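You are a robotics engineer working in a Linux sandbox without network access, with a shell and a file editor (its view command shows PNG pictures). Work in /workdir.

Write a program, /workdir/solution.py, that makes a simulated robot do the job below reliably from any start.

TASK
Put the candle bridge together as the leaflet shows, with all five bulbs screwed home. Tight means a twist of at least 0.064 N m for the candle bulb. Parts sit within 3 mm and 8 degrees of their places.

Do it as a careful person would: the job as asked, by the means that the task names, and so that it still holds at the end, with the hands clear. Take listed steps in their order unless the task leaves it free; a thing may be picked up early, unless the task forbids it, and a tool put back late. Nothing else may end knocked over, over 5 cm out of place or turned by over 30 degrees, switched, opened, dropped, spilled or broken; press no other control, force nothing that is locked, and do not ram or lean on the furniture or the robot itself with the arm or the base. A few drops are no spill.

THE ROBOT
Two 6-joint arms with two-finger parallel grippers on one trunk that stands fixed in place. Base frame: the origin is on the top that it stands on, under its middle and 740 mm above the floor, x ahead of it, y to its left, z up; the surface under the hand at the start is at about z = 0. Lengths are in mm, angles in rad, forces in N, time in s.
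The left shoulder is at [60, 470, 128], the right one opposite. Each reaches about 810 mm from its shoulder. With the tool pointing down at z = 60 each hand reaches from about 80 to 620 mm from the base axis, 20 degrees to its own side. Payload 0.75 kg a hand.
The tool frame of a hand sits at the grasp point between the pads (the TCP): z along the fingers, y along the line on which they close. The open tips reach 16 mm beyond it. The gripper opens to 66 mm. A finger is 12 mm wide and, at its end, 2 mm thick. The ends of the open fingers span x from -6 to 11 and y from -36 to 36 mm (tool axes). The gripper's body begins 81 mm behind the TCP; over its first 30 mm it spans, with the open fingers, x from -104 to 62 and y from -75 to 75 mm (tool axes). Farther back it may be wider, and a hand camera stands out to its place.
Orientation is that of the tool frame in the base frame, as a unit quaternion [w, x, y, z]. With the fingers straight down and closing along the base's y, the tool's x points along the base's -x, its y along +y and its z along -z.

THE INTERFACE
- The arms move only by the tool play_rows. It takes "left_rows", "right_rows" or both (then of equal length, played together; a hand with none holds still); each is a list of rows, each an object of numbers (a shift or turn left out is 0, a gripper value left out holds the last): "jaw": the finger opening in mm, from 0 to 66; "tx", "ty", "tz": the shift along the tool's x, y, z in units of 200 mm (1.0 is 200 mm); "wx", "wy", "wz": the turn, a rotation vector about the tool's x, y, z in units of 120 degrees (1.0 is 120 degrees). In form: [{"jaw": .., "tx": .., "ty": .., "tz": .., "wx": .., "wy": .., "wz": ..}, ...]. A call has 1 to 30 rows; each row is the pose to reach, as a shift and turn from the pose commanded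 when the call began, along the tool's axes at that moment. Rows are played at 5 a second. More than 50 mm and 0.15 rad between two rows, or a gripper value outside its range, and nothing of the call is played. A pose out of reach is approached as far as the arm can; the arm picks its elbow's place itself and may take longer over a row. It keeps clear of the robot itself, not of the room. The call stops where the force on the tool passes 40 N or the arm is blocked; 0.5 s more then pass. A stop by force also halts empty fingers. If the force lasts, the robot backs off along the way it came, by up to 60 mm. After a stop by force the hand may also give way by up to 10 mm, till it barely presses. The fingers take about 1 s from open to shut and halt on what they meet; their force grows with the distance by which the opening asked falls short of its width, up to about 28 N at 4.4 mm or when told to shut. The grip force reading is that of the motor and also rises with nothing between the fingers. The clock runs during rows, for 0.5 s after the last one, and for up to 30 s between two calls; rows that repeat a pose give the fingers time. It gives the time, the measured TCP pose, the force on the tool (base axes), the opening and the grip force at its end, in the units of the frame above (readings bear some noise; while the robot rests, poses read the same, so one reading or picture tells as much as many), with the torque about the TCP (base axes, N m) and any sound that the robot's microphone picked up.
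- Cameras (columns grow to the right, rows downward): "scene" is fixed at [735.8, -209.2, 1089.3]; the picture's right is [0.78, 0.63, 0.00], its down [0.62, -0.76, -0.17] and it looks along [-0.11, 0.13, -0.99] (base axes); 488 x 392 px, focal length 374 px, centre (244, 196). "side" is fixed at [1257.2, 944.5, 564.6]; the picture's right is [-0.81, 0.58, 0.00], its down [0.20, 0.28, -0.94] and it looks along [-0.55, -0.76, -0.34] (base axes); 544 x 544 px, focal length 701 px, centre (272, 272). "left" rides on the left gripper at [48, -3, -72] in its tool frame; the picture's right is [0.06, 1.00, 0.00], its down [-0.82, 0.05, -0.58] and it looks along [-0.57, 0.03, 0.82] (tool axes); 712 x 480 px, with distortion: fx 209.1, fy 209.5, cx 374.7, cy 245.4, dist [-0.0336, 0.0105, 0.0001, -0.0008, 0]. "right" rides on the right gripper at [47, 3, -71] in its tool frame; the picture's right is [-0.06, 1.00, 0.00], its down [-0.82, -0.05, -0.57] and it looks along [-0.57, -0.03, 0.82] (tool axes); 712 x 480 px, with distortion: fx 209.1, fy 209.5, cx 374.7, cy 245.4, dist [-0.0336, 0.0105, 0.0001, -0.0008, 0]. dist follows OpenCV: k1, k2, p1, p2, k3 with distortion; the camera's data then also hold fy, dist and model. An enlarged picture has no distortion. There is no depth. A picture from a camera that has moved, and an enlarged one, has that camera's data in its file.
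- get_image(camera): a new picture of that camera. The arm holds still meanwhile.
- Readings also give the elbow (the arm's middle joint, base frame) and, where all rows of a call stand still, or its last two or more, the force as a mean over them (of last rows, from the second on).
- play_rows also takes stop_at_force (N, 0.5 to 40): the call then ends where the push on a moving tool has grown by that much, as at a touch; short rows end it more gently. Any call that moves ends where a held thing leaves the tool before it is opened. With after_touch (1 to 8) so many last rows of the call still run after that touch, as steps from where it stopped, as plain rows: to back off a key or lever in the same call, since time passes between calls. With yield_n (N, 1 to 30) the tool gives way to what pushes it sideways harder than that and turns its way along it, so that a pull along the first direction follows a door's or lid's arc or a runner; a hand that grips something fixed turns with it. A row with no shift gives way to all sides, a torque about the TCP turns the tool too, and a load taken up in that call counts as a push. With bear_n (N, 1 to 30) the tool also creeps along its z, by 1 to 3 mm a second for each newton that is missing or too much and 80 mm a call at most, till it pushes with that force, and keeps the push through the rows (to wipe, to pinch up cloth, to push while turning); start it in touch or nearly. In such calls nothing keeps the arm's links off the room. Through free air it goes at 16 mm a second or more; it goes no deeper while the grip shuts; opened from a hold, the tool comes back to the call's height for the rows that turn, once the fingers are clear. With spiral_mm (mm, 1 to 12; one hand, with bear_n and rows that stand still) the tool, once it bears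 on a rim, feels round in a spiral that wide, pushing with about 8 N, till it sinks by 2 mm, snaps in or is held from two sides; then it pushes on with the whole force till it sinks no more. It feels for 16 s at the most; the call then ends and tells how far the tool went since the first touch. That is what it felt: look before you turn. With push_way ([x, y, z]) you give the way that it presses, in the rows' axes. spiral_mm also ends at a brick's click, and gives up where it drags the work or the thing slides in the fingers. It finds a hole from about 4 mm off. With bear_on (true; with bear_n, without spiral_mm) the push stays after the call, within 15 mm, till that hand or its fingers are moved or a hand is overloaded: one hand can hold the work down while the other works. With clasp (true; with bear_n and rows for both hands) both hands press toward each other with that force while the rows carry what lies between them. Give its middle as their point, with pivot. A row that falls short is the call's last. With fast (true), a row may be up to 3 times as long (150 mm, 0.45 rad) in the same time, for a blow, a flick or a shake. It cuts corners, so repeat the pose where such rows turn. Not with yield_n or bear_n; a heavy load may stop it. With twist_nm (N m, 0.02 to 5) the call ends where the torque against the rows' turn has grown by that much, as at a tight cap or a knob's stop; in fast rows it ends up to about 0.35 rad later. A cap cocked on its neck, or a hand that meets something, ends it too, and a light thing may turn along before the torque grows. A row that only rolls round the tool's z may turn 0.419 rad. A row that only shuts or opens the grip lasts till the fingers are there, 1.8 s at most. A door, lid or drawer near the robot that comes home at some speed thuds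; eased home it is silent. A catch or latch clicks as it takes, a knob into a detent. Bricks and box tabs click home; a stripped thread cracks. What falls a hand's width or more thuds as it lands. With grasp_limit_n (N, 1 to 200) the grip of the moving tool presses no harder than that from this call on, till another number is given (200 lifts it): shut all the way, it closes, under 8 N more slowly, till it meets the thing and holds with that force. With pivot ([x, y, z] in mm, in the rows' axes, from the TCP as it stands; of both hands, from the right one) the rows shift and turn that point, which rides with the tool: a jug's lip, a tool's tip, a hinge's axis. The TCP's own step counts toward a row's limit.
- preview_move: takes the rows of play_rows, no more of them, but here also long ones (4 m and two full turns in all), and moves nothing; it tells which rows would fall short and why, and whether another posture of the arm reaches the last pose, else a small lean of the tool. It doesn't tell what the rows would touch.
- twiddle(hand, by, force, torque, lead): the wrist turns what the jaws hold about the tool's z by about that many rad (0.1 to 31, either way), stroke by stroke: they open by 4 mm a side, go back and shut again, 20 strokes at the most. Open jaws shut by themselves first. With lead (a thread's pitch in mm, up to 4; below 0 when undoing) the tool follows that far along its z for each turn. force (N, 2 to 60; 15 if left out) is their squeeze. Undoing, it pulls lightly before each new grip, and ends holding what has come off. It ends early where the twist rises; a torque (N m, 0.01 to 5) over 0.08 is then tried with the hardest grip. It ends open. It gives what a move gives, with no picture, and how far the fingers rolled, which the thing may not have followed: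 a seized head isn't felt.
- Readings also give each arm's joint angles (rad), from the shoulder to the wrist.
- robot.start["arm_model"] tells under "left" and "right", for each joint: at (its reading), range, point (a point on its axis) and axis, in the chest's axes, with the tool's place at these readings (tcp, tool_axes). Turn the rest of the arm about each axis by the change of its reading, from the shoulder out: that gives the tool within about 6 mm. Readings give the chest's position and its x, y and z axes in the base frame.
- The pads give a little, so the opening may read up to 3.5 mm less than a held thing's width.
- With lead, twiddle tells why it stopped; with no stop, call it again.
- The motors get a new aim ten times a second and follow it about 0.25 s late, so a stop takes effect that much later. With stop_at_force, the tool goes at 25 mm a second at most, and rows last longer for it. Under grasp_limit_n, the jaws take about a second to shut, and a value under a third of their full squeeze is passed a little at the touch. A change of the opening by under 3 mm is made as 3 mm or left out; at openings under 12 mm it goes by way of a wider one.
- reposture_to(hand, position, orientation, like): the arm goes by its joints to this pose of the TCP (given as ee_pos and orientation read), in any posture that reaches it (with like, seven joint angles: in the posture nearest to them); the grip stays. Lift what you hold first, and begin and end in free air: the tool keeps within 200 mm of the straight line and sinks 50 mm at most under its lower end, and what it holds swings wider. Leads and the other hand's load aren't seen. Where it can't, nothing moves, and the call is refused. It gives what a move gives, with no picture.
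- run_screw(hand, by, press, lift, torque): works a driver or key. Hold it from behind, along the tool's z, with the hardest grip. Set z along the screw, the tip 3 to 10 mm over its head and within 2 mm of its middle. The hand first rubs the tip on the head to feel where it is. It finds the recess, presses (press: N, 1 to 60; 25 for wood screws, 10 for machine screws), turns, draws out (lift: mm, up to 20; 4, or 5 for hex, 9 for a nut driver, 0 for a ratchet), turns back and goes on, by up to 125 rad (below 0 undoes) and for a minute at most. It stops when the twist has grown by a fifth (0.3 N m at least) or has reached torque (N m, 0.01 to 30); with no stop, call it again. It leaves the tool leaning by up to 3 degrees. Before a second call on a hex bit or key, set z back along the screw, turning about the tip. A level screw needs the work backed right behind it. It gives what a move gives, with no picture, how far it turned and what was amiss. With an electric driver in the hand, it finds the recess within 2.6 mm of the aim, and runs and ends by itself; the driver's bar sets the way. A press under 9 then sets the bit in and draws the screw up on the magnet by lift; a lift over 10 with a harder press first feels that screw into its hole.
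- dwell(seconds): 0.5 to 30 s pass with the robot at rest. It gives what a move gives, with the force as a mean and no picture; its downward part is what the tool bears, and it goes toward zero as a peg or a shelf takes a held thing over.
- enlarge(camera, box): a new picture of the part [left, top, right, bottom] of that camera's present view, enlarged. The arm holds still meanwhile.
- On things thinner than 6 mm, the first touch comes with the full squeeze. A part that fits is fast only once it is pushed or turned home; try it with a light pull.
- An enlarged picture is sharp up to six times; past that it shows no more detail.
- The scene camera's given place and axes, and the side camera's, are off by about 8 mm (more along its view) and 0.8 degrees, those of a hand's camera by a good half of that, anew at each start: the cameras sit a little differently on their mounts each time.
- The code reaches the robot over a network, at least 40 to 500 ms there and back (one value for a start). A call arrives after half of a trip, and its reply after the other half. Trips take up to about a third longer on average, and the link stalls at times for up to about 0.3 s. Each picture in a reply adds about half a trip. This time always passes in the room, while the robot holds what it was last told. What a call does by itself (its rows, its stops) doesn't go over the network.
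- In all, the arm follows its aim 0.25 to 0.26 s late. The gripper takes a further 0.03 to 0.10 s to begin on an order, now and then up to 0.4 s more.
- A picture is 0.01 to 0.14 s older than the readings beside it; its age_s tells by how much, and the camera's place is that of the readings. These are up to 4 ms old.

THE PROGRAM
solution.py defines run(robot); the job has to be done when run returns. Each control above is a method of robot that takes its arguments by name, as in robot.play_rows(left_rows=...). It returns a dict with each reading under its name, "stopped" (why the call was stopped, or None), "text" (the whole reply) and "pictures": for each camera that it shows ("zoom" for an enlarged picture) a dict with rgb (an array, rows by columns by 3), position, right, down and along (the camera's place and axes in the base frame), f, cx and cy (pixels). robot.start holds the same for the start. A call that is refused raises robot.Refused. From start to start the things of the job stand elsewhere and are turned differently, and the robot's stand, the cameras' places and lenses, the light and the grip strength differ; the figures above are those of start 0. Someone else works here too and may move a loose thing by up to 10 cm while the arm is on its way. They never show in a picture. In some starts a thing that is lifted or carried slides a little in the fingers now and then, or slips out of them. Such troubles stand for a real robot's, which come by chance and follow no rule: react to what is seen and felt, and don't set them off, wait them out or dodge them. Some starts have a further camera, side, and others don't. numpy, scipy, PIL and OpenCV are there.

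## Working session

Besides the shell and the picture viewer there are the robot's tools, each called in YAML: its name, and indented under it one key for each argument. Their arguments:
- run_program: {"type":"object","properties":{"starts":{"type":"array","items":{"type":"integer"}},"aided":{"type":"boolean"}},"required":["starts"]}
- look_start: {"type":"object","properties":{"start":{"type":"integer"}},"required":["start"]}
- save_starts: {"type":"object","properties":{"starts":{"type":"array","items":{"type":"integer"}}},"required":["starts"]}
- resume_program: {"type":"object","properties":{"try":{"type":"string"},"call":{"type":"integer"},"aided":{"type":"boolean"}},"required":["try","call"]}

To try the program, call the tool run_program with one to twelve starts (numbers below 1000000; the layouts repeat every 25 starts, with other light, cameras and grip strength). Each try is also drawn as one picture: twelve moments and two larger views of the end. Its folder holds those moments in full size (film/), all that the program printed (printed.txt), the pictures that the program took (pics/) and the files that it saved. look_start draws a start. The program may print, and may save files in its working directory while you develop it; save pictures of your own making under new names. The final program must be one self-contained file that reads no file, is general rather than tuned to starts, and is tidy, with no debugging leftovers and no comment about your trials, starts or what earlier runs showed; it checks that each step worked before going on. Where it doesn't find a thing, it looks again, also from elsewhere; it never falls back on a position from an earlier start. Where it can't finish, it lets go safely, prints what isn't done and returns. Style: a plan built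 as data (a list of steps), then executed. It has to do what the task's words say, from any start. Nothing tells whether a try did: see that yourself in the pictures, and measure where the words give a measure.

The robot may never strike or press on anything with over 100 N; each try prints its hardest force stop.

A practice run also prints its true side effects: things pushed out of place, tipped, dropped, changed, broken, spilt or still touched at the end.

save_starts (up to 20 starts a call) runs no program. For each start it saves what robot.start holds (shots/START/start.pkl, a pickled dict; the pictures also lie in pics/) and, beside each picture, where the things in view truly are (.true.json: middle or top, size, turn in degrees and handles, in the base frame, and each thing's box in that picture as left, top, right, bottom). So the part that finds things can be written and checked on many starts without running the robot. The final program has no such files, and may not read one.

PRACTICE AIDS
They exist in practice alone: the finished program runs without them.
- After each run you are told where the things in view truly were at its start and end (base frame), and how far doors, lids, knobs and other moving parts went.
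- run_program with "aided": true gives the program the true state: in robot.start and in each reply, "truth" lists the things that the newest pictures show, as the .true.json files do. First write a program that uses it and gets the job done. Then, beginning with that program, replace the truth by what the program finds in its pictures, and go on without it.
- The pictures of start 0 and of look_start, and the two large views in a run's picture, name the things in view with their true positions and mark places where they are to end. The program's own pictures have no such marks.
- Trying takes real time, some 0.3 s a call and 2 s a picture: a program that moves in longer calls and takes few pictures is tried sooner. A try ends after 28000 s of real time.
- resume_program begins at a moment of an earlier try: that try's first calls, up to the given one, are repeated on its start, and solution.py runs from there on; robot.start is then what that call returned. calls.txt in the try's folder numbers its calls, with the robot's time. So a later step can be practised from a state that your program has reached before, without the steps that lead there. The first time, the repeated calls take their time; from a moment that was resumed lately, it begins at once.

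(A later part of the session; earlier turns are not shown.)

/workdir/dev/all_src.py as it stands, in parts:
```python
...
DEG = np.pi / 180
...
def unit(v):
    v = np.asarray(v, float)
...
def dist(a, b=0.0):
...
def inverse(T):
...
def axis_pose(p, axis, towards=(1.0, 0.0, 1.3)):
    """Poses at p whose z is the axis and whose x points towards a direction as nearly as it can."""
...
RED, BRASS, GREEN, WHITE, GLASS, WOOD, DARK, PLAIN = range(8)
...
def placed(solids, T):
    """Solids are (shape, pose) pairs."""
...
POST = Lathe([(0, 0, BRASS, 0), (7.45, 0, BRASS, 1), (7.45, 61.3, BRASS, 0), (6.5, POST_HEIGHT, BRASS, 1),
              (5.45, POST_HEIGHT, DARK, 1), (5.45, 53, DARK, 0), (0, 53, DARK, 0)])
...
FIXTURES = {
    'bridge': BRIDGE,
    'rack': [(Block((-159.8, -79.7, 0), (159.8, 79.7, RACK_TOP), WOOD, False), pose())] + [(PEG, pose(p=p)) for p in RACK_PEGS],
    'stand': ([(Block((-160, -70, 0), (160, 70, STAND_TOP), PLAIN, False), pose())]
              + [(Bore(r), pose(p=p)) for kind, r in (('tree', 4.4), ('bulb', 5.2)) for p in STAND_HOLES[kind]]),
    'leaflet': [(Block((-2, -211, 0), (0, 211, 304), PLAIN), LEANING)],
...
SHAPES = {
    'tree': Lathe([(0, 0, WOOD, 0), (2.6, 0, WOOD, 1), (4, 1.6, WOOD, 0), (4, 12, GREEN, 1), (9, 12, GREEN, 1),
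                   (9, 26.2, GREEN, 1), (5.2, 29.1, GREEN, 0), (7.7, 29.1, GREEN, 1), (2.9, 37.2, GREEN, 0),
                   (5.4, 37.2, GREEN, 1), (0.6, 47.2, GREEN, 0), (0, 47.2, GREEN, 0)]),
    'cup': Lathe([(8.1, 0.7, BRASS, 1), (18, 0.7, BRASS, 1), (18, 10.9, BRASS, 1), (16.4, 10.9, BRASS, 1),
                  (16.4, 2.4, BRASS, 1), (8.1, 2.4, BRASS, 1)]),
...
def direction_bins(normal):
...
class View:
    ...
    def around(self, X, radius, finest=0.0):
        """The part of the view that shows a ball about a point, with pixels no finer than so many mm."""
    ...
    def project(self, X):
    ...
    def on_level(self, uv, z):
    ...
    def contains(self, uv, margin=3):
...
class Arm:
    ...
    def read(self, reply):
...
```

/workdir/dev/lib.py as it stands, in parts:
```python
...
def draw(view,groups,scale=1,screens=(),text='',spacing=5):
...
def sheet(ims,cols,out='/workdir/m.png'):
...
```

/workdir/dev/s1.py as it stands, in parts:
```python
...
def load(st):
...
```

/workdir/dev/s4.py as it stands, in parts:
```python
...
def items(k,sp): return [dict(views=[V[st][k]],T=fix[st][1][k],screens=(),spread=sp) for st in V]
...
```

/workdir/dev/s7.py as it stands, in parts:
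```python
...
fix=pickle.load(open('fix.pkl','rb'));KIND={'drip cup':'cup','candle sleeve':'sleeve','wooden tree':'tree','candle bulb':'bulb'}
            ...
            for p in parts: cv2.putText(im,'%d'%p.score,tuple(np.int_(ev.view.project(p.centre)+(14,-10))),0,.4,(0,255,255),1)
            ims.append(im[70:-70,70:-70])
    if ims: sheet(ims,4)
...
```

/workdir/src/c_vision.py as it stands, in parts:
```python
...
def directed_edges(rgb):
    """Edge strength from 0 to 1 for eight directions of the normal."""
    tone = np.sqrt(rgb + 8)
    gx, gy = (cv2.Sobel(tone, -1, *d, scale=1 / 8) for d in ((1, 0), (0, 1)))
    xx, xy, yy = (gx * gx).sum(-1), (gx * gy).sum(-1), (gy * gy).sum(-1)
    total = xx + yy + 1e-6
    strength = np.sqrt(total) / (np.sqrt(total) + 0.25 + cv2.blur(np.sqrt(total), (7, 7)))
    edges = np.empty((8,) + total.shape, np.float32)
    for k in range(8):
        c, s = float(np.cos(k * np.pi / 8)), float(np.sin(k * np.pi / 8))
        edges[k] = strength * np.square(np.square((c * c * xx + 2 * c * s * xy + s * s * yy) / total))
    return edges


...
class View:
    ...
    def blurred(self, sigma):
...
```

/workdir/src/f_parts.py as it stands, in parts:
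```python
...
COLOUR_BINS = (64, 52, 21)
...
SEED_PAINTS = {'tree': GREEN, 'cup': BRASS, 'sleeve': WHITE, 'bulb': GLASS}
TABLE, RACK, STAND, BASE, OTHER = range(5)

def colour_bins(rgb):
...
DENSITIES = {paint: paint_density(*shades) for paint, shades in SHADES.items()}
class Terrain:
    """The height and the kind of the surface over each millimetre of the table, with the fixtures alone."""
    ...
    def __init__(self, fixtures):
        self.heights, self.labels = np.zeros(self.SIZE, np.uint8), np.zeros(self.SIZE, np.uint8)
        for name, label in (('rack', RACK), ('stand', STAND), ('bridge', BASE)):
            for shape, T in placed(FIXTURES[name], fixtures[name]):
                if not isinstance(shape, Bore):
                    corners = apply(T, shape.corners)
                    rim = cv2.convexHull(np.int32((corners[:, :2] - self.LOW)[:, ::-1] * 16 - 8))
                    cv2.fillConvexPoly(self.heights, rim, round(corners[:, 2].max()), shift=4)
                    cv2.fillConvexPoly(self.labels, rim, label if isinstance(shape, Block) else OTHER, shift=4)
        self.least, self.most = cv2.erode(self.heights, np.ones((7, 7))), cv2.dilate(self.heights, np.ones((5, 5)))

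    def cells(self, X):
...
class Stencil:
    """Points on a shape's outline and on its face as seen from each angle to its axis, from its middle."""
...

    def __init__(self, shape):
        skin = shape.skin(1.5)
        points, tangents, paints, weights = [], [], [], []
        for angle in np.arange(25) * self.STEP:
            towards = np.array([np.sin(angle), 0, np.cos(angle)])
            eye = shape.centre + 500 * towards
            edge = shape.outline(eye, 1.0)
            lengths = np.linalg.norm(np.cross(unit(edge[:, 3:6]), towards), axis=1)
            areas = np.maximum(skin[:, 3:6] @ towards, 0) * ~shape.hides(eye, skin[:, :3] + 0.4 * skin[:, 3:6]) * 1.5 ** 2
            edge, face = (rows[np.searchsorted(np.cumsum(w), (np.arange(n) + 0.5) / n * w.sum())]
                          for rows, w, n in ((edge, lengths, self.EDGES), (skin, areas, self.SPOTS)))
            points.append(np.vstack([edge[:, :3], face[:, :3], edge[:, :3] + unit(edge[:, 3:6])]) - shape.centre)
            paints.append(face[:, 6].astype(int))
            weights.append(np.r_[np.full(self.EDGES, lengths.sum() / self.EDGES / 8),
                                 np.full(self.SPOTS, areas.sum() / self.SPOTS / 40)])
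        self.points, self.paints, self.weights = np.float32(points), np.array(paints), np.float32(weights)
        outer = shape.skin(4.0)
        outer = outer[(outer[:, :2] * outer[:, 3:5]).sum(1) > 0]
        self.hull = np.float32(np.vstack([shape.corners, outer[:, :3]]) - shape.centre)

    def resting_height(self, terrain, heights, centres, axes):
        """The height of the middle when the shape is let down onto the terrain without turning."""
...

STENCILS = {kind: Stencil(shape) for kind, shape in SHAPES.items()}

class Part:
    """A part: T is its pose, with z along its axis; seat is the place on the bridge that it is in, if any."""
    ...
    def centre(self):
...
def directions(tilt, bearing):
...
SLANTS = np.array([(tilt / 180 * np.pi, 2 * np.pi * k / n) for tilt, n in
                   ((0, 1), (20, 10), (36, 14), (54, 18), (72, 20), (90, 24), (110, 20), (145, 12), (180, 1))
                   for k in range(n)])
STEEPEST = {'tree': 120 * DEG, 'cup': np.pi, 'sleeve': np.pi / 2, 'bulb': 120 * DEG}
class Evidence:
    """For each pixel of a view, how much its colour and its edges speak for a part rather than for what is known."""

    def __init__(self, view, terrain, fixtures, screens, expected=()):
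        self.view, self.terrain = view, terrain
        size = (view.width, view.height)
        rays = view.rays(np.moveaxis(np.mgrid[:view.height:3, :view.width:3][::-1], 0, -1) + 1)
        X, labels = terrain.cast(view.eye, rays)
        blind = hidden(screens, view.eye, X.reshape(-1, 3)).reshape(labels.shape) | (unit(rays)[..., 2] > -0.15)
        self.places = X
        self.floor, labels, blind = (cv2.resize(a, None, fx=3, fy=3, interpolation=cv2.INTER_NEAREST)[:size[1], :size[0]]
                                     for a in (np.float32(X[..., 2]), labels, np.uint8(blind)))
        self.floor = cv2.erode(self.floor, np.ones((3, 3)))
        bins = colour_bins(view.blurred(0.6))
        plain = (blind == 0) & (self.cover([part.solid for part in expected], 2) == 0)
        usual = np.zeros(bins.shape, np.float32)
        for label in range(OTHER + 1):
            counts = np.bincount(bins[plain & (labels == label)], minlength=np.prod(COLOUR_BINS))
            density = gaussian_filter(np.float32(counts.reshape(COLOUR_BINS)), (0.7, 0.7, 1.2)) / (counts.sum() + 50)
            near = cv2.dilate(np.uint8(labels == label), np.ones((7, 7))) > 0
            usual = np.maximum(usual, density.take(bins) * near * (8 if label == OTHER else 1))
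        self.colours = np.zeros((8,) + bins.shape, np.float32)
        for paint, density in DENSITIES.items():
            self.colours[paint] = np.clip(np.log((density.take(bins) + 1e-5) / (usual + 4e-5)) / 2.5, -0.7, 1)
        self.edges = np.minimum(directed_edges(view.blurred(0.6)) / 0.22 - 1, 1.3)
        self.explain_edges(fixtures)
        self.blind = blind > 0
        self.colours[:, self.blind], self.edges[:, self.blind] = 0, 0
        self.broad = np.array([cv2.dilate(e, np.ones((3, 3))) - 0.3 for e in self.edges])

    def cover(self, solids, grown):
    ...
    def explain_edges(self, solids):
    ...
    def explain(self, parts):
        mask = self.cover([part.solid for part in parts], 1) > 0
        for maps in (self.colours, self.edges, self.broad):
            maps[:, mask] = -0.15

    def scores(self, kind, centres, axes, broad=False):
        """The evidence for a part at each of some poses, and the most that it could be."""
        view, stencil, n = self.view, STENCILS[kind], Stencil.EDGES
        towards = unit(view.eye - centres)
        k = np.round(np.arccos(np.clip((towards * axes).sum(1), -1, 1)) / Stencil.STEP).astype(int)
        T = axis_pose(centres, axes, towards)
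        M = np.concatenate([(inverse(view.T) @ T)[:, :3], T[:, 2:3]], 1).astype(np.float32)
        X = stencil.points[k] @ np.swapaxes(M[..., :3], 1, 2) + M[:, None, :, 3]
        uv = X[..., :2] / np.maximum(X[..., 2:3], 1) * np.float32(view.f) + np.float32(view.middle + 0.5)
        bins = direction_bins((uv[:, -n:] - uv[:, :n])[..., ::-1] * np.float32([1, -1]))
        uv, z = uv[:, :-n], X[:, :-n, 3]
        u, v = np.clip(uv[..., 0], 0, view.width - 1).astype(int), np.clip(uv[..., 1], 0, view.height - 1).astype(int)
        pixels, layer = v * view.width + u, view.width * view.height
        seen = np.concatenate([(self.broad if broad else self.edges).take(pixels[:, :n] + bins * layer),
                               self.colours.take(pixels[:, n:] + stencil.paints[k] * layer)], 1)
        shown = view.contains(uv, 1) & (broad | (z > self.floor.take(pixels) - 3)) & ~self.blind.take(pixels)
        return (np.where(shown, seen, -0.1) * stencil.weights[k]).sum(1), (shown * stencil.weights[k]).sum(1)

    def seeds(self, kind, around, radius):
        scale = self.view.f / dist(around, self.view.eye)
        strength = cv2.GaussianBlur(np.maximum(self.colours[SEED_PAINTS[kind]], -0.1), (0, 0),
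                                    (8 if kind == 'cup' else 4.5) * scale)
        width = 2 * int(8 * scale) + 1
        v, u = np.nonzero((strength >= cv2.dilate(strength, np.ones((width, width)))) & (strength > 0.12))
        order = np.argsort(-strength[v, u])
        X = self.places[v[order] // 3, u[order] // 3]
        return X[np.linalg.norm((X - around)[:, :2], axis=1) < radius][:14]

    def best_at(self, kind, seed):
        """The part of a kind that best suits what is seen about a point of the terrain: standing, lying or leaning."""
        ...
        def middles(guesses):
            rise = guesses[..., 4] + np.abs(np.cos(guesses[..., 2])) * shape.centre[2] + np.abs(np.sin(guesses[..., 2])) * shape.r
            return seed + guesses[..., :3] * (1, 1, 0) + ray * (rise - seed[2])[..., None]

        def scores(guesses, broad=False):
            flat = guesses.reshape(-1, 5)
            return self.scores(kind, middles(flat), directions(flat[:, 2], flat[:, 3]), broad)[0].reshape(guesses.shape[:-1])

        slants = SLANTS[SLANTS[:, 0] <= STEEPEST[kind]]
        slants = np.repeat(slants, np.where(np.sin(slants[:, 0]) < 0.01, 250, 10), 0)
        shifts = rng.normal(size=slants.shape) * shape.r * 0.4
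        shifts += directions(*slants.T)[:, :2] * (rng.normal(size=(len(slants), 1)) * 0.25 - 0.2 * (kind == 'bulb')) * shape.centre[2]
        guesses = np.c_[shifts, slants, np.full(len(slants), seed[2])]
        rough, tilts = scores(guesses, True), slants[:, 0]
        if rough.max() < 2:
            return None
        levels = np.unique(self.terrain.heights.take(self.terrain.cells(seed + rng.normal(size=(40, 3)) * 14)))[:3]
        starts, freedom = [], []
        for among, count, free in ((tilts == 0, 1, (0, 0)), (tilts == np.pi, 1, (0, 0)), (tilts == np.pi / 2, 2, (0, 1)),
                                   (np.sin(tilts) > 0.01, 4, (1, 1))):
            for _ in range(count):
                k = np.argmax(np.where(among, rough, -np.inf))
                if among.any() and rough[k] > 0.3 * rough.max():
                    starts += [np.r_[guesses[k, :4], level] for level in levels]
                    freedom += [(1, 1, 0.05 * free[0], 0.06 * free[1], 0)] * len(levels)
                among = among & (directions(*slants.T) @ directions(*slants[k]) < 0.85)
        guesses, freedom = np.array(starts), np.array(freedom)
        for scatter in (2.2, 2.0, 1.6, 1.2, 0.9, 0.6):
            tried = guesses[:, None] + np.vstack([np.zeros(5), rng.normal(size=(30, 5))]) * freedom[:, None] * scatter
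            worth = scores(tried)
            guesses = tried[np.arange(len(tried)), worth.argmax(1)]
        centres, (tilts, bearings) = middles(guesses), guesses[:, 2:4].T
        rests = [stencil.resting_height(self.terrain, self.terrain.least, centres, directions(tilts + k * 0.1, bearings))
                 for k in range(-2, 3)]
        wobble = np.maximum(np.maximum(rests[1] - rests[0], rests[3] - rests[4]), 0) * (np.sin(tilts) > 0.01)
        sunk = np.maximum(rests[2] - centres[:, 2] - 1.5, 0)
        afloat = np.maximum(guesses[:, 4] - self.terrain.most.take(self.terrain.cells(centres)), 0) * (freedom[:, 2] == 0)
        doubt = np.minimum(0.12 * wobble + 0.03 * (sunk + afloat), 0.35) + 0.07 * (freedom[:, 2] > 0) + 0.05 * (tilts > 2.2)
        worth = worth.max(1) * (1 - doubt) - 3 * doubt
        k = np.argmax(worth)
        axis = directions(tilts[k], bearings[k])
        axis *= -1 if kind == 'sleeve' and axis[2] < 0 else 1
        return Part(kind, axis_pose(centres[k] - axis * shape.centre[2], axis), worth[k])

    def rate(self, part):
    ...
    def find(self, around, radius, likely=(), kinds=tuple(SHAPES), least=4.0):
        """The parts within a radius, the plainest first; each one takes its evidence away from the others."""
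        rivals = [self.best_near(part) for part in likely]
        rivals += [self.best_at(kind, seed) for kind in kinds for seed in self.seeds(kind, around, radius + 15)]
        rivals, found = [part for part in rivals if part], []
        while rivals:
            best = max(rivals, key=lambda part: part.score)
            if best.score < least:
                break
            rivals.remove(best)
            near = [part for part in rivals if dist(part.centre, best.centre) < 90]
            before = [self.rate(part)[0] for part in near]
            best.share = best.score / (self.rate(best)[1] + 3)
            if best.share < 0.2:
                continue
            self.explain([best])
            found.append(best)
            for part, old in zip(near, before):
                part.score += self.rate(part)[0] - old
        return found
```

View /workdir/m.png

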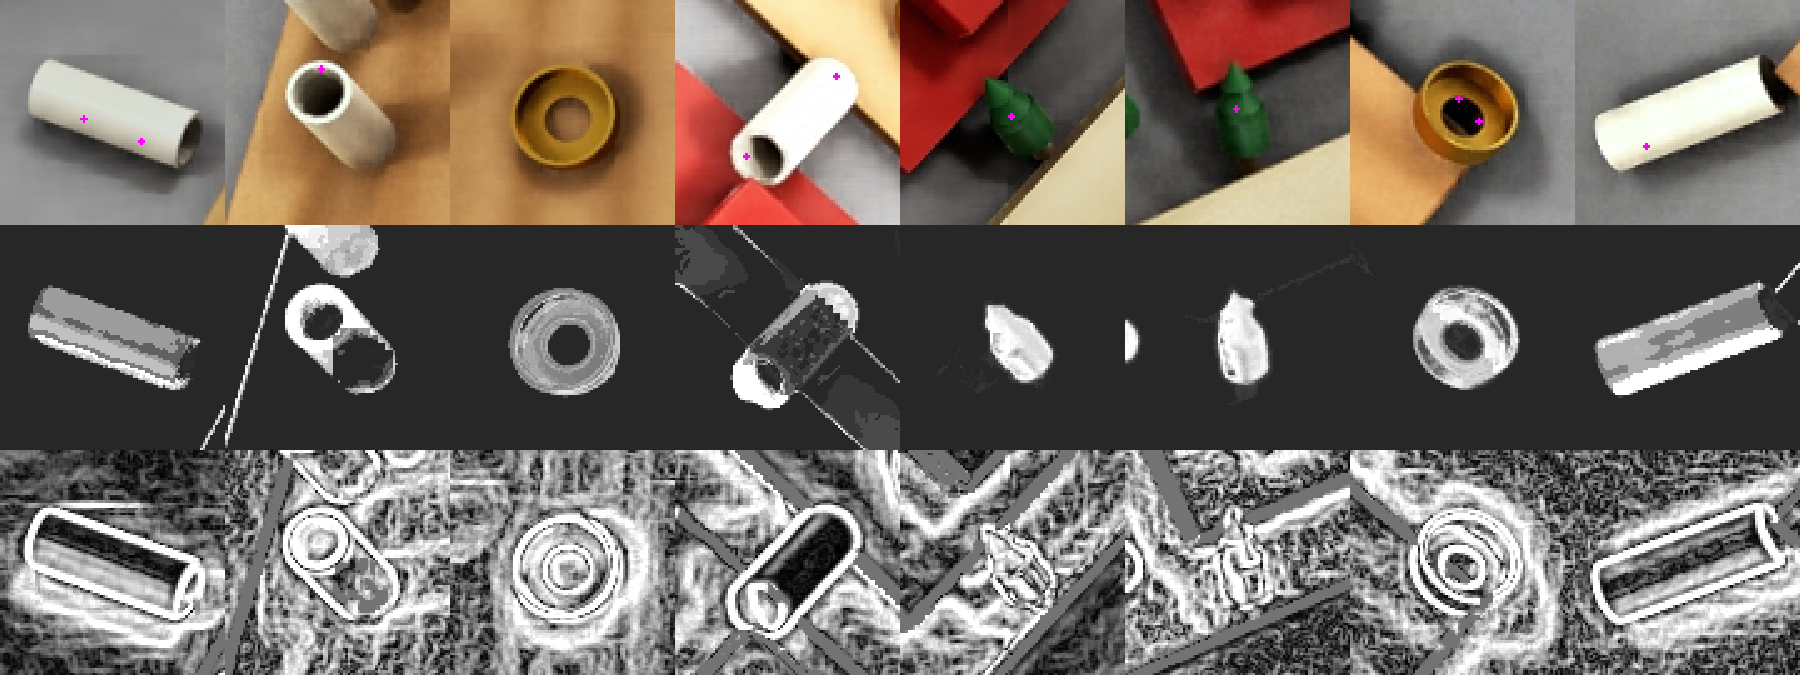

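```bash
cd /workdir; python3 - <<'E'
s=open('src/c_vision.py').read()
s=s.replace('''    strength = np.sqrt(total) / (np.sqrt(total) + 0.25 + cv2.blur(np.sqrt(total), (7, 7)))
''','''    around = cv2.blur(np.sqrt(total), (7, 7))
    ridge = np.maximum(np.sqrt(total) - 0.6 * around, 0)
    strength = ridge / (ridge + 0.3 + 0.5 * around)
''')
open('src/c_vision.py','w').write(s)
s=open('src/f_parts.py').read()
a=s.index("        bins = colour_bins(view.blurred(0.6))");b=s.index("        self.blind = blind > 0")
s=s[:a]+'''        self.edges = np.minimum(directed_edges(view.blurred(0.6)) / 0.26 - 1, 1.3)
        self.explain_edges(fixtures)
        busy = cv2.morphologyEx(np.uint8(self.edges.max(0) > 0.95), cv2.MORPH_CLOSE, np.ones((23, 23)))
        bins, plain = colour_bins(view.blurred(0.6)), (blind == 0) & (busy == 0)
        usual = np.zeros(bins.shape, np.float32)
        for label in (TABLE, RACK, STAND, BASE):
            counts = np.bincount(bins[plain & (labels == label)], minlength=np.prod(COLOUR_BINS))
            density = gaussian_filter(np.float32(counts.reshape(COLOUR_BINS)), (0.8, 0.8, 1.5)) / (counts.sum() + 50)
            near = cv2.dilate(np.uint8(labels == label), np.ones((7, 7))) > 0
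            usual = np.maximum(usual, density.take(bins) * near)
        self.colours = np.zeros((8,) + bins.shape, np.float32)
        for paint, density in DENSITIES.items():
            self.colours[paint] = np.clip(np.log((density.take(bins) + 1e-5) / (usual + 4e-5)) / 2.5, -0.7, 1)
        posts = cv2.dilate(np.uint8(labels == BRASSWORK), np.ones((7, 7))) > 0
        self.colours[:, posts] = np.minimum(self.colours[:, posts], 0)
'''+s[b:]
s=s.replace("TABLE, RACK, STAND, BASE, OTHER = range(5)","TABLE, RACK, STAND, BASE, BRASSWORK = range(5)").replace("label if isinstance(shape, Block) else OTHER","BRASSWORK if shape is POST else label").replace("screens, expected=()):","screens):")
s=s.replace("(8 if kind == 'cup' else 4.5) * scale","SHAPES[kind].r * 0.55 * scale")
a=s.index("        centres, (tilts, bearings) = middles");b=s.index("        axis = directions(tilts[k]")
s=s[:a]+'''        centres, (tilts, bearings), leaning = middles(guesses), guesses[:, 2:4].T, freedom[:, 2] > 0
        lowest, highest = (stencil.resting_height(self.terrain, heights, centres, directions(tilts, bearings))
                           for heights in (self.terrain.least, self.terrain.most))
        centres += ray * (np.clip(np.clip(centres[:, 2], lowest, highest) - centres[:, 2], -8, 8) * leaning)[:, None]
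        rests = [stencil.resting_height(self.terrain, self.terrain.least, centres, directions(tilts + k * 0.1, bearings))
                 for k in range(-2, 3)]
        highest = stencil.resting_height(self.terrain, self.terrain.most, centres, directions(tilts, bearings))
        wobble = np.maximum(np.maximum(rests[1] - rests[0], rests[3] - rests[4]), 0) * leaning
        sunk = np.maximum(rests[2] - centres[:, 2] - 1.5, 0)
        afloat = np.where(leaning, centres[:, 2] - highest - 1,
                          guesses[:, 4] - self.terrain.most.take(self.terrain.cells(centres)))
        doubt = np.minimum(0.15 * wobble + 0.03 * sunk + 0.04 * np.maximum(afloat, 0), 0.45)
        doubt += 0.07 * leaning + 0.05 * (tilts > 2.2)
        worth = self.scores(kind, centres, directions(tilts, bearings))[0] * (1 - doubt) - 3 * doubt
        k = np.argmax(worth)
'''+s[b:]
s=s.replace("            worth = scores(tried)\n            guesses = tried[np.arange(len(tried)), worth.argmax(1)]","            guesses = tried[np.arange(len(tried)), scores(tried).argmax(1)]")
open('src/f_parts.py','w').write(s)
E
cd dev; python3 s3.py | awk '{print $3,$4,$5,$6,$7}' | tr '\n' ';'; python3 s7.py $(seq 0 23)
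```

```text
off [-15.7 8.6 -0. ];off [-17.5 3. 0.1] r[;off [ 4.1 -5.6 0.8];off [ 4.2 -3.2 0.3];off [ 10.5 -19.7 0.7];off [ -6.2 -12.1 0.8];off [-18. -3.2 0.3] r[;off [-13.2 10.1 -0.9] r[;off [-7.8 -6.6 -0.2] r[;off [-13.2 -7.7 -0.4] r[;off [14. 3.9 -0.5] r[;off [-3.9 13.5 0.2] r[;off [-2.6 22.7 -0.2] r[;off [-6.4 -4. -0. ];off [ 0.3 -3.9 -0.;off [10.7 3.5 -0.2] r[;off [-13.8 -2.2 0.1] r[;off [13.9 6.1 -0.1] r[;off [ 4.4 -10.5 0.1];off [ 16.5 -23.8 -0.5];off [-3.3 21.7 -0.6] r[;off [-2. -7.6 0.2] r[;off [ -6.5 -13.5 0.4];off [-2.8 9.7 0.1] r[;0 1.4s t:0.26| c:0.31| s:| FEW b:0.49| 
    sleeve [ 343 -444   10] t90 got [-29.  78.  20.] t0 s30
    sleeve [ 480 -230   28] t59 got [1. 1. 5.] t87 s28
1 1.4s t:| FEW c:0.40| s:0.42| b:0.41| 
    tree [518 246  24] t0 got [-34.  44.   8.] t0 s18
2 1.2s t:0.41| c:0.51| s:0.62| b:0.45| 
    cup [ 664 -350   15] t40 got [0. 2. 5.] t170 s30
3 1.3s t:0.44| c:0.44| s:0.66| b:0.48| 
4 1.1s t:0.33| c:0.42| s:0.42| b:0.42| 
    cup [ 690 -463   12] t22 got [2. 3. 6.] t8 s31
    sleeve [ 453 -327   23] t64 got [  2. -11.   2.] t85 s23
    sleeve [ 365 -324   10] t90 got [ 6.  1. 15.] t86 s46
5 1.3s t:| FEW c:0.49| s:0.56|0.24 b:0.55| 
    tree [501 235  17] t51 got [40.  4.  7.] t0 s7
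6 1.2s t:| FEW c:0.44| s:0.34| b:0.40| 
    sleeve [ 579 -375   42] t0 got [ 4.  6. 14.] t0 s35
    sleeve [ 493 -229   27] t51 got [ 4. -0.  7.] t83 s18
    tree [427 245  24] t0 got [56. 45.  8.] t0 s17
7 1.3s t:0.47| c:0.54| s:0.54| b:0.49| 
8 1.1s t:0.40| c:0.38| s:0.63| b:0.51| 
9 1.0s t:| FEW c:0.35| s:0.49| b:0.41| 
    tree [474 232  13] t66 got [ 73. -23.  11.] t0 s12
10 1.7s t:0.44| c:0.46| s:0.50| b:0.58| 
    sleeve [ 385 -279   28] t47 got [3. 2. 8.] t47 s30
11 1.7s t:| FEW c:0.42| s:0.59| b:0.41| 
    tree [418 181   9] t90 got [ 62. -13.  15.] t0 s11
12 1.7s t:0.39| c:0.46| s:0.45| b:0.43| 
13 1.9s t:| FEW c:0.47| s:0.56| b:0.52| 
    tree [496 239  14] t62 got [-53.   6.  10.] t0 s7
14 1.6s t:| FEW c:0.34| s:0.66| b:0.52| 
    sleeve [ 579 -375   42] t0 got [ 2.  6. 14.] t0 s33
    tree [467 234  16] t53 got [-48.  56.  16.] t0 s19
15 1.6s t:0.36| c:0.35| s:0.46| b:0.47| 
16 1.5s t:0.38| c:0.41| s:0.56| b:0.51| 
17 1.2s t:0.39| c:0.35| s:0.47| b:0.34| 
18 1.3s t:| FEW c:| FEW s:0.50|0.30 b:0.53| 
    cup [ 628 -420   15] t36 got [-35.  92.   2.] t0 s40
    sleeve [ 581 -460   10] t90 got [ 4. 11. 21.] t30 s19
    cup [ 350 -355   15] t40 got [101.  55.   3.] t4 s42
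    tree [427 231  13] t64 got [-9. 58. 19.] t0 s19
19 1.2s t:0.48| c:0.48| s:0.56| b:0.50| 
20 1.1s t:| FEW c:0.43| s:0.53| b:0.51| 
    sleeve [ 579 -375   42] t0 got [ 2.  7. 14.] t0 s33
    cup [ 494 -250   15] t38 got [1. 1. 3.] t159 s27
    tree [499 234  16] t54 got [ 44. -17.   8.] t0 s13
21 1.1s t:0.32| c:0.47| s:0.62| b:0.44| 
22 1.2s t:| FEW c:0.42| s:0.58| b:0.44| 
    cup [ 338 -273   11] t21 got [ 3. -0.  4.] t18 s36
    tree [486 246  24] t0 got [59. 44.  8.] t0 s18
    tree [445 233   9] t90 got [100.  57.  23.] t0 s18
23 1.2s t:| FEW c:0.39| s:| FEW b:| FEW 
    sleeve [ 464 -330   28] t53 got [  30. -149.   14.] t0 s16
    tree [510 139   9] t90 got [ 35. -22.  15.] t0 s14
```

```bash
cd /workdir; sed -i 's/                if not isinstance(shape, Bore):/                if isinstance(shape, Block) or shape is POST:/' src/f_parts.py; cd dev; cat > s9.py <<'E'
from s7 import *
ims=[]
for st,c,k,tl in eval(sys.argv[1]):
    v,truth=load(st);v.T,F=fix[st];ter=Terrain(F);fx=[s for n in('bridge','rack','stand') for s in placed(FIXTURES[n],F[n])]
    name='rack' if k in('cup','sleeve') else 'stand';ev=Evidence(v.around(F[name][:3,3]-(30,0,0),270,.9),ter,fx,placed(FIXTURES['leaflet'],F['leaflet']))
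    rng=np.random.default_rng(0);C=np.array(c)+rng.normal(size=(20000,3))*(1.2,1.2,.3);A=directions(tl*DEG+rng.normal(size=20000)*.03,rng.uniform(0,6.3,20000));sc,most=ev.scores(k,C,A);i=sc.argmax()
    P=Part(k,axis_pose(C[i]-A[i]*SHAPES[k].centre[2],A[i]));print(st,k,'true',C[i],A[i],'%.1f/%.1f'%(sc[i],most[i]),STENCILS[k].resting_height(ter,ter.least,C[i:i+1],A[i:i+1]),STENCILS[k].resting_height(ter,ter.most,C[i:i+1],A[i:i+1]))
    u=ev.view.project(np.array(c,float)).astype(int);sl=np.s_[u[1]-45:u[1]+45,u[0]-45:u[0]+45]
    g=lambda m:np.repeat(np.clip(m[sl]*127+128,0,255).astype(np.uint8)[...,None],3,2)
    im=draw(ev.view,[([P.solid],(0,255,255))],spacing=6)
    for s in ev.seeds(k,np.array(c),35):
        p=ev.best_at(k,s);print('  seed',s,p and (p.centre,p.axis,round(p.score,1)));cv2.circle(im,tuple(np.int_(ev.view.project(s))),1,(255,0,255),-1)
    ims.append(cv2.resize(np.vstack([im[sl],g(ev.colours[SEED_PAINTS[k]]),g(ev.edges.max(0)),g(ev.floor/30-1)]),None,fx=2.2,fy=2.2,interpolation=0))
sheet(ims,8)
E
python3 s9.py "[(14,(467,234,16),'tree',53),(1,(518,246,24),'tree',0),(0,(343,-444,10),'sleeve',90),(0,(480,-230,28),'sleeve',59),(18,(350,-355,15),'cup',40),(18,(581,-460,10),'sleeve',90),(23,(464,-330,28),'sleeve',53),(23,(510,139,9),'tree',90)]"
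```

```text
14 tree true [467.32 234.37  16.08] [ 0.01 -0.79  0.62] 4.9/32.5 [16.69] [35.55]
  seed [462.94 238.4    0.  ] (array([468.21, 233.69,  22.92]), array([ 0.03, -0.72,  0.7 ]), np.float64(2.3))
1 tree true [519.11 246.11  24.02] [0.03 0.04 1.  ] 8.2/29.3 [23.7] [32.03]
  seed [510.29 249.1    0.  ] (array([518.62, 246.22,  23.6 ]), array([0., 0., 1.]), np.float64(6.2))
0 sleeve true [ 342.8  -443.08   10.15] [ 0.49  0.87 -0.03] 37.8/60.1 [11.79] [20.55]
  seed [ 334.61 -464.56    0.  ] (array([ 349.7 , -443.3 ,   18.59]), array([-0.26, -0.93,  0.27]), np.float64(9.6))
0 sleeve true [ 480.04 -228.58   27.51] [-0.02  0.86  0.51] 49.2/61.2 [26.28] [31.21]
  seed [ 476.77 -211.8    20.  ] (array([ 481.23, -229.49,   33.16]), array([ 0.17, -0.98,  0.04]), np.float64(28.0))
  seed [ 480.85 -247.19    0.  ] (array([ 480.87, -228.96,   32.35]), array([ 0.18, -0.98,  0.05]), np.float64(27.8))
18 cup true [ 349.31 -355.54   15.54] [-0.61 -0.01  0.79] 26.7/52.1 [15.03] [16.04]
  seed [ 347.21 -362.31    0.  ] (array([ 356.17, -348.59,   30.  ]), array([0.96, 0.27, 0.  ]), np.float64(5.2))
18 sleeve true [ 580.86 -460.23   10.55] [0.05 1.   0.  ] 41.6/61.2 [11.03] [11.03]
  seed [ 578.2  -458.15    0.  ] (array([ 585.34, -448.91,   31.36]), array([ 0.17, -0.49,  0.86]), np.float64(19.4))
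23 sleeve true [ 462.06 -330.48   27.92] [-0.   0.8  0.6] 14.1/54.3 [26.68] [35.78]
  seed [ 462.75 -312.08   20.  ] None
  seed [ 461.85 -357.65   12.  ] None
23 tree true [511.13 138.2    8.79] [ 0.01 -1.   -0.  ] 13.3/36.9 [9.01] [9.01]
  seed [514.02 137.08   0.  ] (array([511.08, 138.77,   9.17]), array([-0.  , -1.  , -0.08]), np.float64(7.4))
```

View /workdir/m.png

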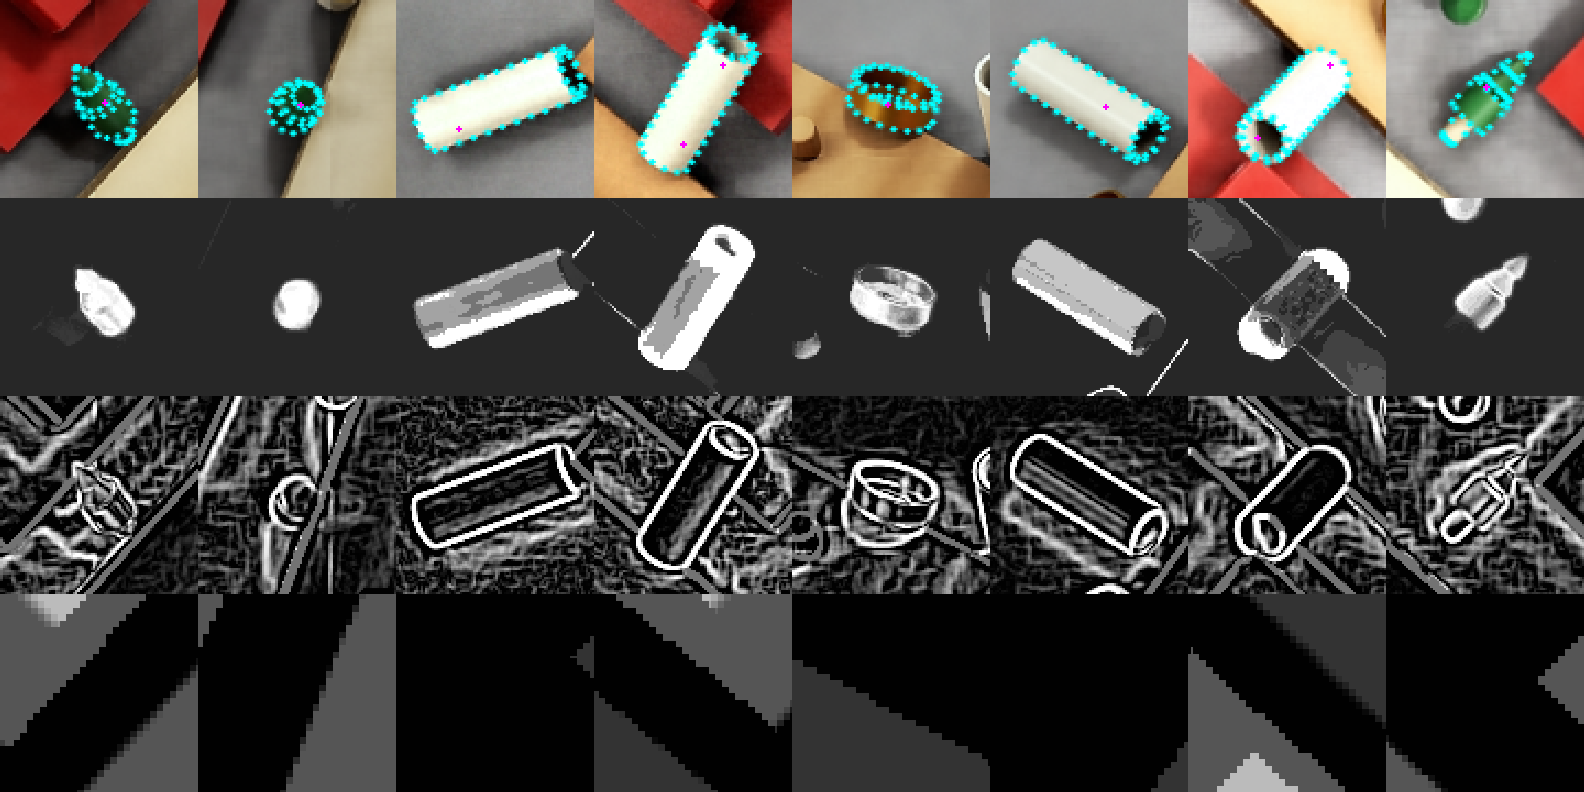

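```bash
cd /workdir; python3 - <<'E'
s=open('src/f_parts.py').read()
a=s.index("    def scores(self, kind");b=s.index("    def seeds(self")
s=s[:a]+'''    def samples(self, kind, centres, axes):
        """For parts at some poses: the stencil's points in the picture, their heights, their layers and weights."""
        view, stencil, n = self.view, STENCILS[kind], Stencil.EDGES
        towards = unit(view.eye - centres)
        k = np.round(np.arccos(np.clip((towards * axes).sum(1), -1, 1)) / Stencil.STEP).astype(int)
        T = axis_pose(centres, axes, towards)
        M = np.concatenate([(inverse(view.T) @ T)[:, :3], T[:, 2:3]], 1).astype(np.float32)
        X = stencil.points[k] @ np.swapaxes(M[..., :3], 1, 2) + M[:, None, :, 3]
        uv = X[..., :2] / np.maximum(X[..., 2:3], 1) * np.float32(view.f) + np.float32(view.middle + 0.5)
        bins = direction_bins((uv[:, -n:] - uv[:, :n])[..., ::-1] * np.float32([1, -1]))
        return uv[:, :-n], X[:, :-n, 3], np.c_[bins, 8 + stencil.paints[k]], stencil.weights[k]

    def pixels(self, uv):
        u, v = np.clip(uv[..., 0], 0, self.view.width - 1), np.clip(uv[..., 1], 0, self.view.height - 1)
        return v.astype(np.int32) * self.view.width + u.astype(np.int32)

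    def scores(self, kind, centres, axes):
        """The evidence for a part at each of some poses, and the most that it could be."""
        uv, z, layers, weights = self.samples(kind, centres, axes)
        pixels = self.pixels(uv)
        shown = self.view.contains(uv, 1) & (z > self.floor.take(pixels) - 3) & ~self.blind.take(pixels)
        seen = np.where(shown, self.sharp.take(pixels + layers * self.blind.size), -0.1)
        return (seen * weights).sum(1), (shown * weights).sum(1)

    def sweep(self, kind, centres, axes, reach):
        """For parts at some poses, the shift in the picture that suits each best, and the rough evidence there."""
        uv, _, layers, weights = self.samples(kind, centres, axes)
        steps = np.arange(-(reach // 3), reach // 3 + 1, dtype=np.int32) * 3
        shifts = np.array([(u, v) for u in steps for v in steps if u * u + v * v <= reach ** 2 + 1])
        places = (self.pixels(uv) + layers * self.blind.size)[:, None, ::2] + (shifts @ (1, self.view.width))[:, None]
        rough = (self.broad.take(places, mode='clip') @ weights[:, ::2, None])[..., 0] * 2
        return shifts[rough.argmax(1)], rough.max(1)

'''+s[b:]
a=s.index("        slants = SLANTS[SLANTS");b=s.index("        if rough.max() < 2:")
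s=s[:a]+'''        slants = SLANTS[SLANTS[:, 0] <= STEEPEST[kind]]
        tilts, guesses = slants[:, 0], np.c_[0 * slants, slants, np.full(len(slants), seed[2])]
        centres, reach = middles(guesses), shape.radius * 0.85 * self.view.f / dist(seed, self.view.eye)
        shifts, rough = self.sweep(kind, centres, directions(*slants.T), int(reach))
        guesses[:, :2] = (self.view.on_level(self.view.project(centres) + shifts, centres[:, 2:]) - centres)[:, :2]
'''+s[b:]
s=s.replace("def scores(guesses, broad=False):","def scores(guesses):").replace("flat[:, 3]), broad)[0]","flat[:, 3]))[0]")
s=s.replace("        self.edges = np.minimum(directed_edges(view.blurred(0.6)) / 0.26 - 1, 1.3)\n","""        self.sharp = np.zeros((16, view.height, view.width), np.float32)
        self.edges, self.colours = self.sharp[:8], self.sharp[8:]
        self.edges[:] = np.clip(directed_edges(view.blurred(0.6)) / 0.24 - 1, -0.5, 1.3)
""").replace("        self.colours = np.zeros((8,) + bins.shape, np.float32)\n","")
s=s.replace("self.edges.max(0) > 0.95), cv2.MORPH_CLOSE, np.ones((23, 23)))","self.edges.max(0) > 1), cv2.MORPH_CLOSE, np.ones((29, 29)))")
s=s.replace('''        self.colours[:, self.blind], self.edges[:, self.blind] = 0, 0
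        self.broad = np.array([cv2.dilate(e, np.ones((3, 3))) - 0.3 for e in self.edges])
''','''        self.sharp[:, self.blind] = 0
        self.broad = np.empty_like(self.sharp)
        for k, layer in enumerate(self.sharp):
            self.broad[k] = cv2.GaussianBlur(cv2.dilate(layer, np.ones((4, 4))) - 0.15 if k < 8 else layer, (0, 0), 1)
''').replace("for maps in (self.colours, self.edges, self.broad):","for maps in (self.sharp, self.broad):")
s=s.replace("def __init__(self, shape):\n        skin","def __init__(self, shape, crispness):\n        skin").replace("lengths.sum() / self.EDGES / 8)","lengths.sum() / self.EDGES / 8 * crispness)").replace("areas.sum() / self.SPOTS / 40)","areas.sum() / self.SPOTS / 40 / crispness)")
s=s.replace("Stencil(shape) for kind","Stencil(shape, 0.65 if kind == 'tree' else 1) for kind")
s=s.replace("((0, 1), (20, 10), (36, 14), (54, 18), (72, 20), (90, 24), (110, 20), (145, 12), (180, 1))","((0, 1), (20, 10), (36, 16), (52, 22), (70, 26), (90, 32), (110, 24), (145, 12), (180, 1))")
open('src/f_parts.py','w').write(s)
E
cd dev; python3 s7.py $(seq 0 23)
```

```text
0 1.5s t:0.45| c:0.44| s:0.60| b:0.56| 
    cup [ 584 -248   14] t34 got [-0. -0.  3.] t1 s33
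1 1.4s t:0.39| c:0.40| s:0.46|0.44 b:0.49| 
    cup [ 630 -425   13] t27 got [1. 2. 5.] t29 s25
2 1.2s t:0.53| c:0.56| s:0.70| b:0.52| 
3 1.4s t:0.56| c:0.47| s:0.71|0.35 b:0.56| 
4 1.1s t:0.52| c:0.55| s:0.64| b:| FEW 
5 1.4s t:0.44| c:0.58| s:0.60|0.42 b:0.58| 
    sleeve [ 493 -457   10] t90 got [-5.  0.  1.] t90 s56
    tree [501 235  17] t51 got [ 3. -2.  5.] t48 s14
6 1.2s t:0.39| c:0.52| s:0.55|0.21 b:0.49| 
    cup [ 688 -309   12] t24 got [2. 3. 8.] t24 s41
    sleeve [ 493 -229   27] t51 got [2. 1. 5.] t54 s33
7 1.3s t:0.57| c:0.65| s:0.65|0.24 b:0.56| 
8 1.5s t:0.51| c:0.25| s:0.70| b:0.56| 
    cup [ 346 -297   13] t30 got [5. 3. 6.] t10 s18
9 0.9s t:0.35| c:0.49| s:0.66| b:0.50| 
10 1.2s t:0.55| c:0.59| s:0.59|0.25 b:0.65| 
11 1.3s t:0.45| c:0.57| s:0.68|0.22 b:0.49| 
12 1.1s t:0.50| c:0.53|0.44 s:0.56| b:| FEW 
13 1.3s t:0.25| c:0.58| s:0.59| b:0.58| 
    tree [496 239  14] t62 got [ 1. -1.  3.] t49 s8
14 1.1s t:0.34| c:0.40| s:0.71| b:0.60| 
15 1.2s t:0.50| c:0.43| s:0.56| b:0.54| 
16 1.2s t:0.53| c:0.60| s:0.62| b:0.58| 
17 1.0s t:0.52| c:0.54| s:0.63| b:0.44| 
18 1.2s t:0.35| c:0.38| s:0.69|0.51 b:0.59| 
19 1.1s t:0.57| c:0.63| s:0.64| b:0.56| 
20 1.0s t:0.30| c:0.48| s:0.63| b:0.58| 
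    tree [499 234  16] t54 got [1. 2. 6.] t25 s9
21 1.2s t:0.48| c:0.58| s:0.67| b:0.51| 
    cup [ 673 -265   18] t0 got [1. 2. 0.] t15 s43
22 1.2s t:0.33| c:0.51| s:0.63| b:0.52| 
    cup [ 338 -273   11] t21 got [ 3. -0.  5.] t21 s36
    tree [445 233   9] t90 got [ 2. -4. 16.] t86 s14
23 1.1s t:0.46| c:0.51| s:| FEW b:0.36| 
    sleeve [ 582 -513   42] t0 got [ -4.  18. -19.] t90 s24
    sleeve [ 579 -475   42] t0 got [ -1. -20. -19.] t90 s24
    sleeve [ 464 -330   28] t53 got [-2.  3. 10.] t54 s19
```

```bash
cd /workdir; python3 - <<'E'
s=open('src/f_parts.py').read()
s=s.replace("        for paint, density in DENSITIES.items():\n            self.colours[paint] = np.clip(np.log((density.take(bins) + 1e-5) / (usual + 4e-5)) / 2.5, -0.7, 1)","""        for paint, density in DENSITIES.items():
            rival = DENSITIES[{WHITE: GLASS, GLASS: WHITE}.get(paint, paint)] * (paint in (WHITE, GLASS))
            self.colours[paint] = np.clip(np.log((density + 1e-5).take(bins) / (usual + (0.2 * rival + 4e-5).take(bins)))
                                          / 2.5, -0.7, 1)""")
a=s.index("        rivals, found = [part for part in rivals if part], []")
s=s[:a]+'''        rivals, found = [part for part in rivals if part], []
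        most = {part: self.rate(part)[1] + 3 for part in rivals}
        while rivals:
            best = max(rivals, key=lambda part: part.score / most[part] ** 0.6)
            rivals.remove(best)
            best.share = best.score / most[best]
            if best.score < least or best.share < 0.2:
                continue
            near = [part for part in rivals if dist(part.centre, best.centre) < 90]
            before = [self.rate(part)[0] for part in near]
            self.explain([best])
            found.append(best)
            for part, old in zip(near, before):
                part.score += self.rate(part)[0] - old
        return found
'''
open('src/f_parts.py','w').write(s)
E
cd dev; sed -i 's/ims.append(im\[70:-70,70:-70\])/ims.append(cv2.resize(im[40:-40,40:-40],None,fx=.75,fy=.75,interpolation=cv2.INTER_AREA))/' s7.py; python3 s7.py 1 4 12 18 23 3
```

```text
1 1.3s t:0.39| c:0.40| s:0.46|0.44 b:0.49| 
    cup [ 630 -425   13] t27 got [1. 2. 5.] t29 s25
4 1.2s t:0.52| c:0.55| s:0.64| b:| FEW 
12 1.4s t:0.50| c:0.53| s:0.56| b:0.49| 
18 1.6s t:0.35| c:0.38| s:0.68|0.51 b:0.58| 
23 1.2s t:0.46| c:0.51| s:| FEW b:0.35| 
    sleeve [ 582 -513   42] t0 got [ -4.  18. -19.] t90 s24
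    sleeve [ 579 -475   42] t0 got [ -1. -20. -19.] t90 s24
    sleeve [ 464 -330   28] t53 got [-2.  3. 10.] t54 s19
3 1.3s t:0.56| c:0.47| s:0.71|0.35 b:0.56| 
```

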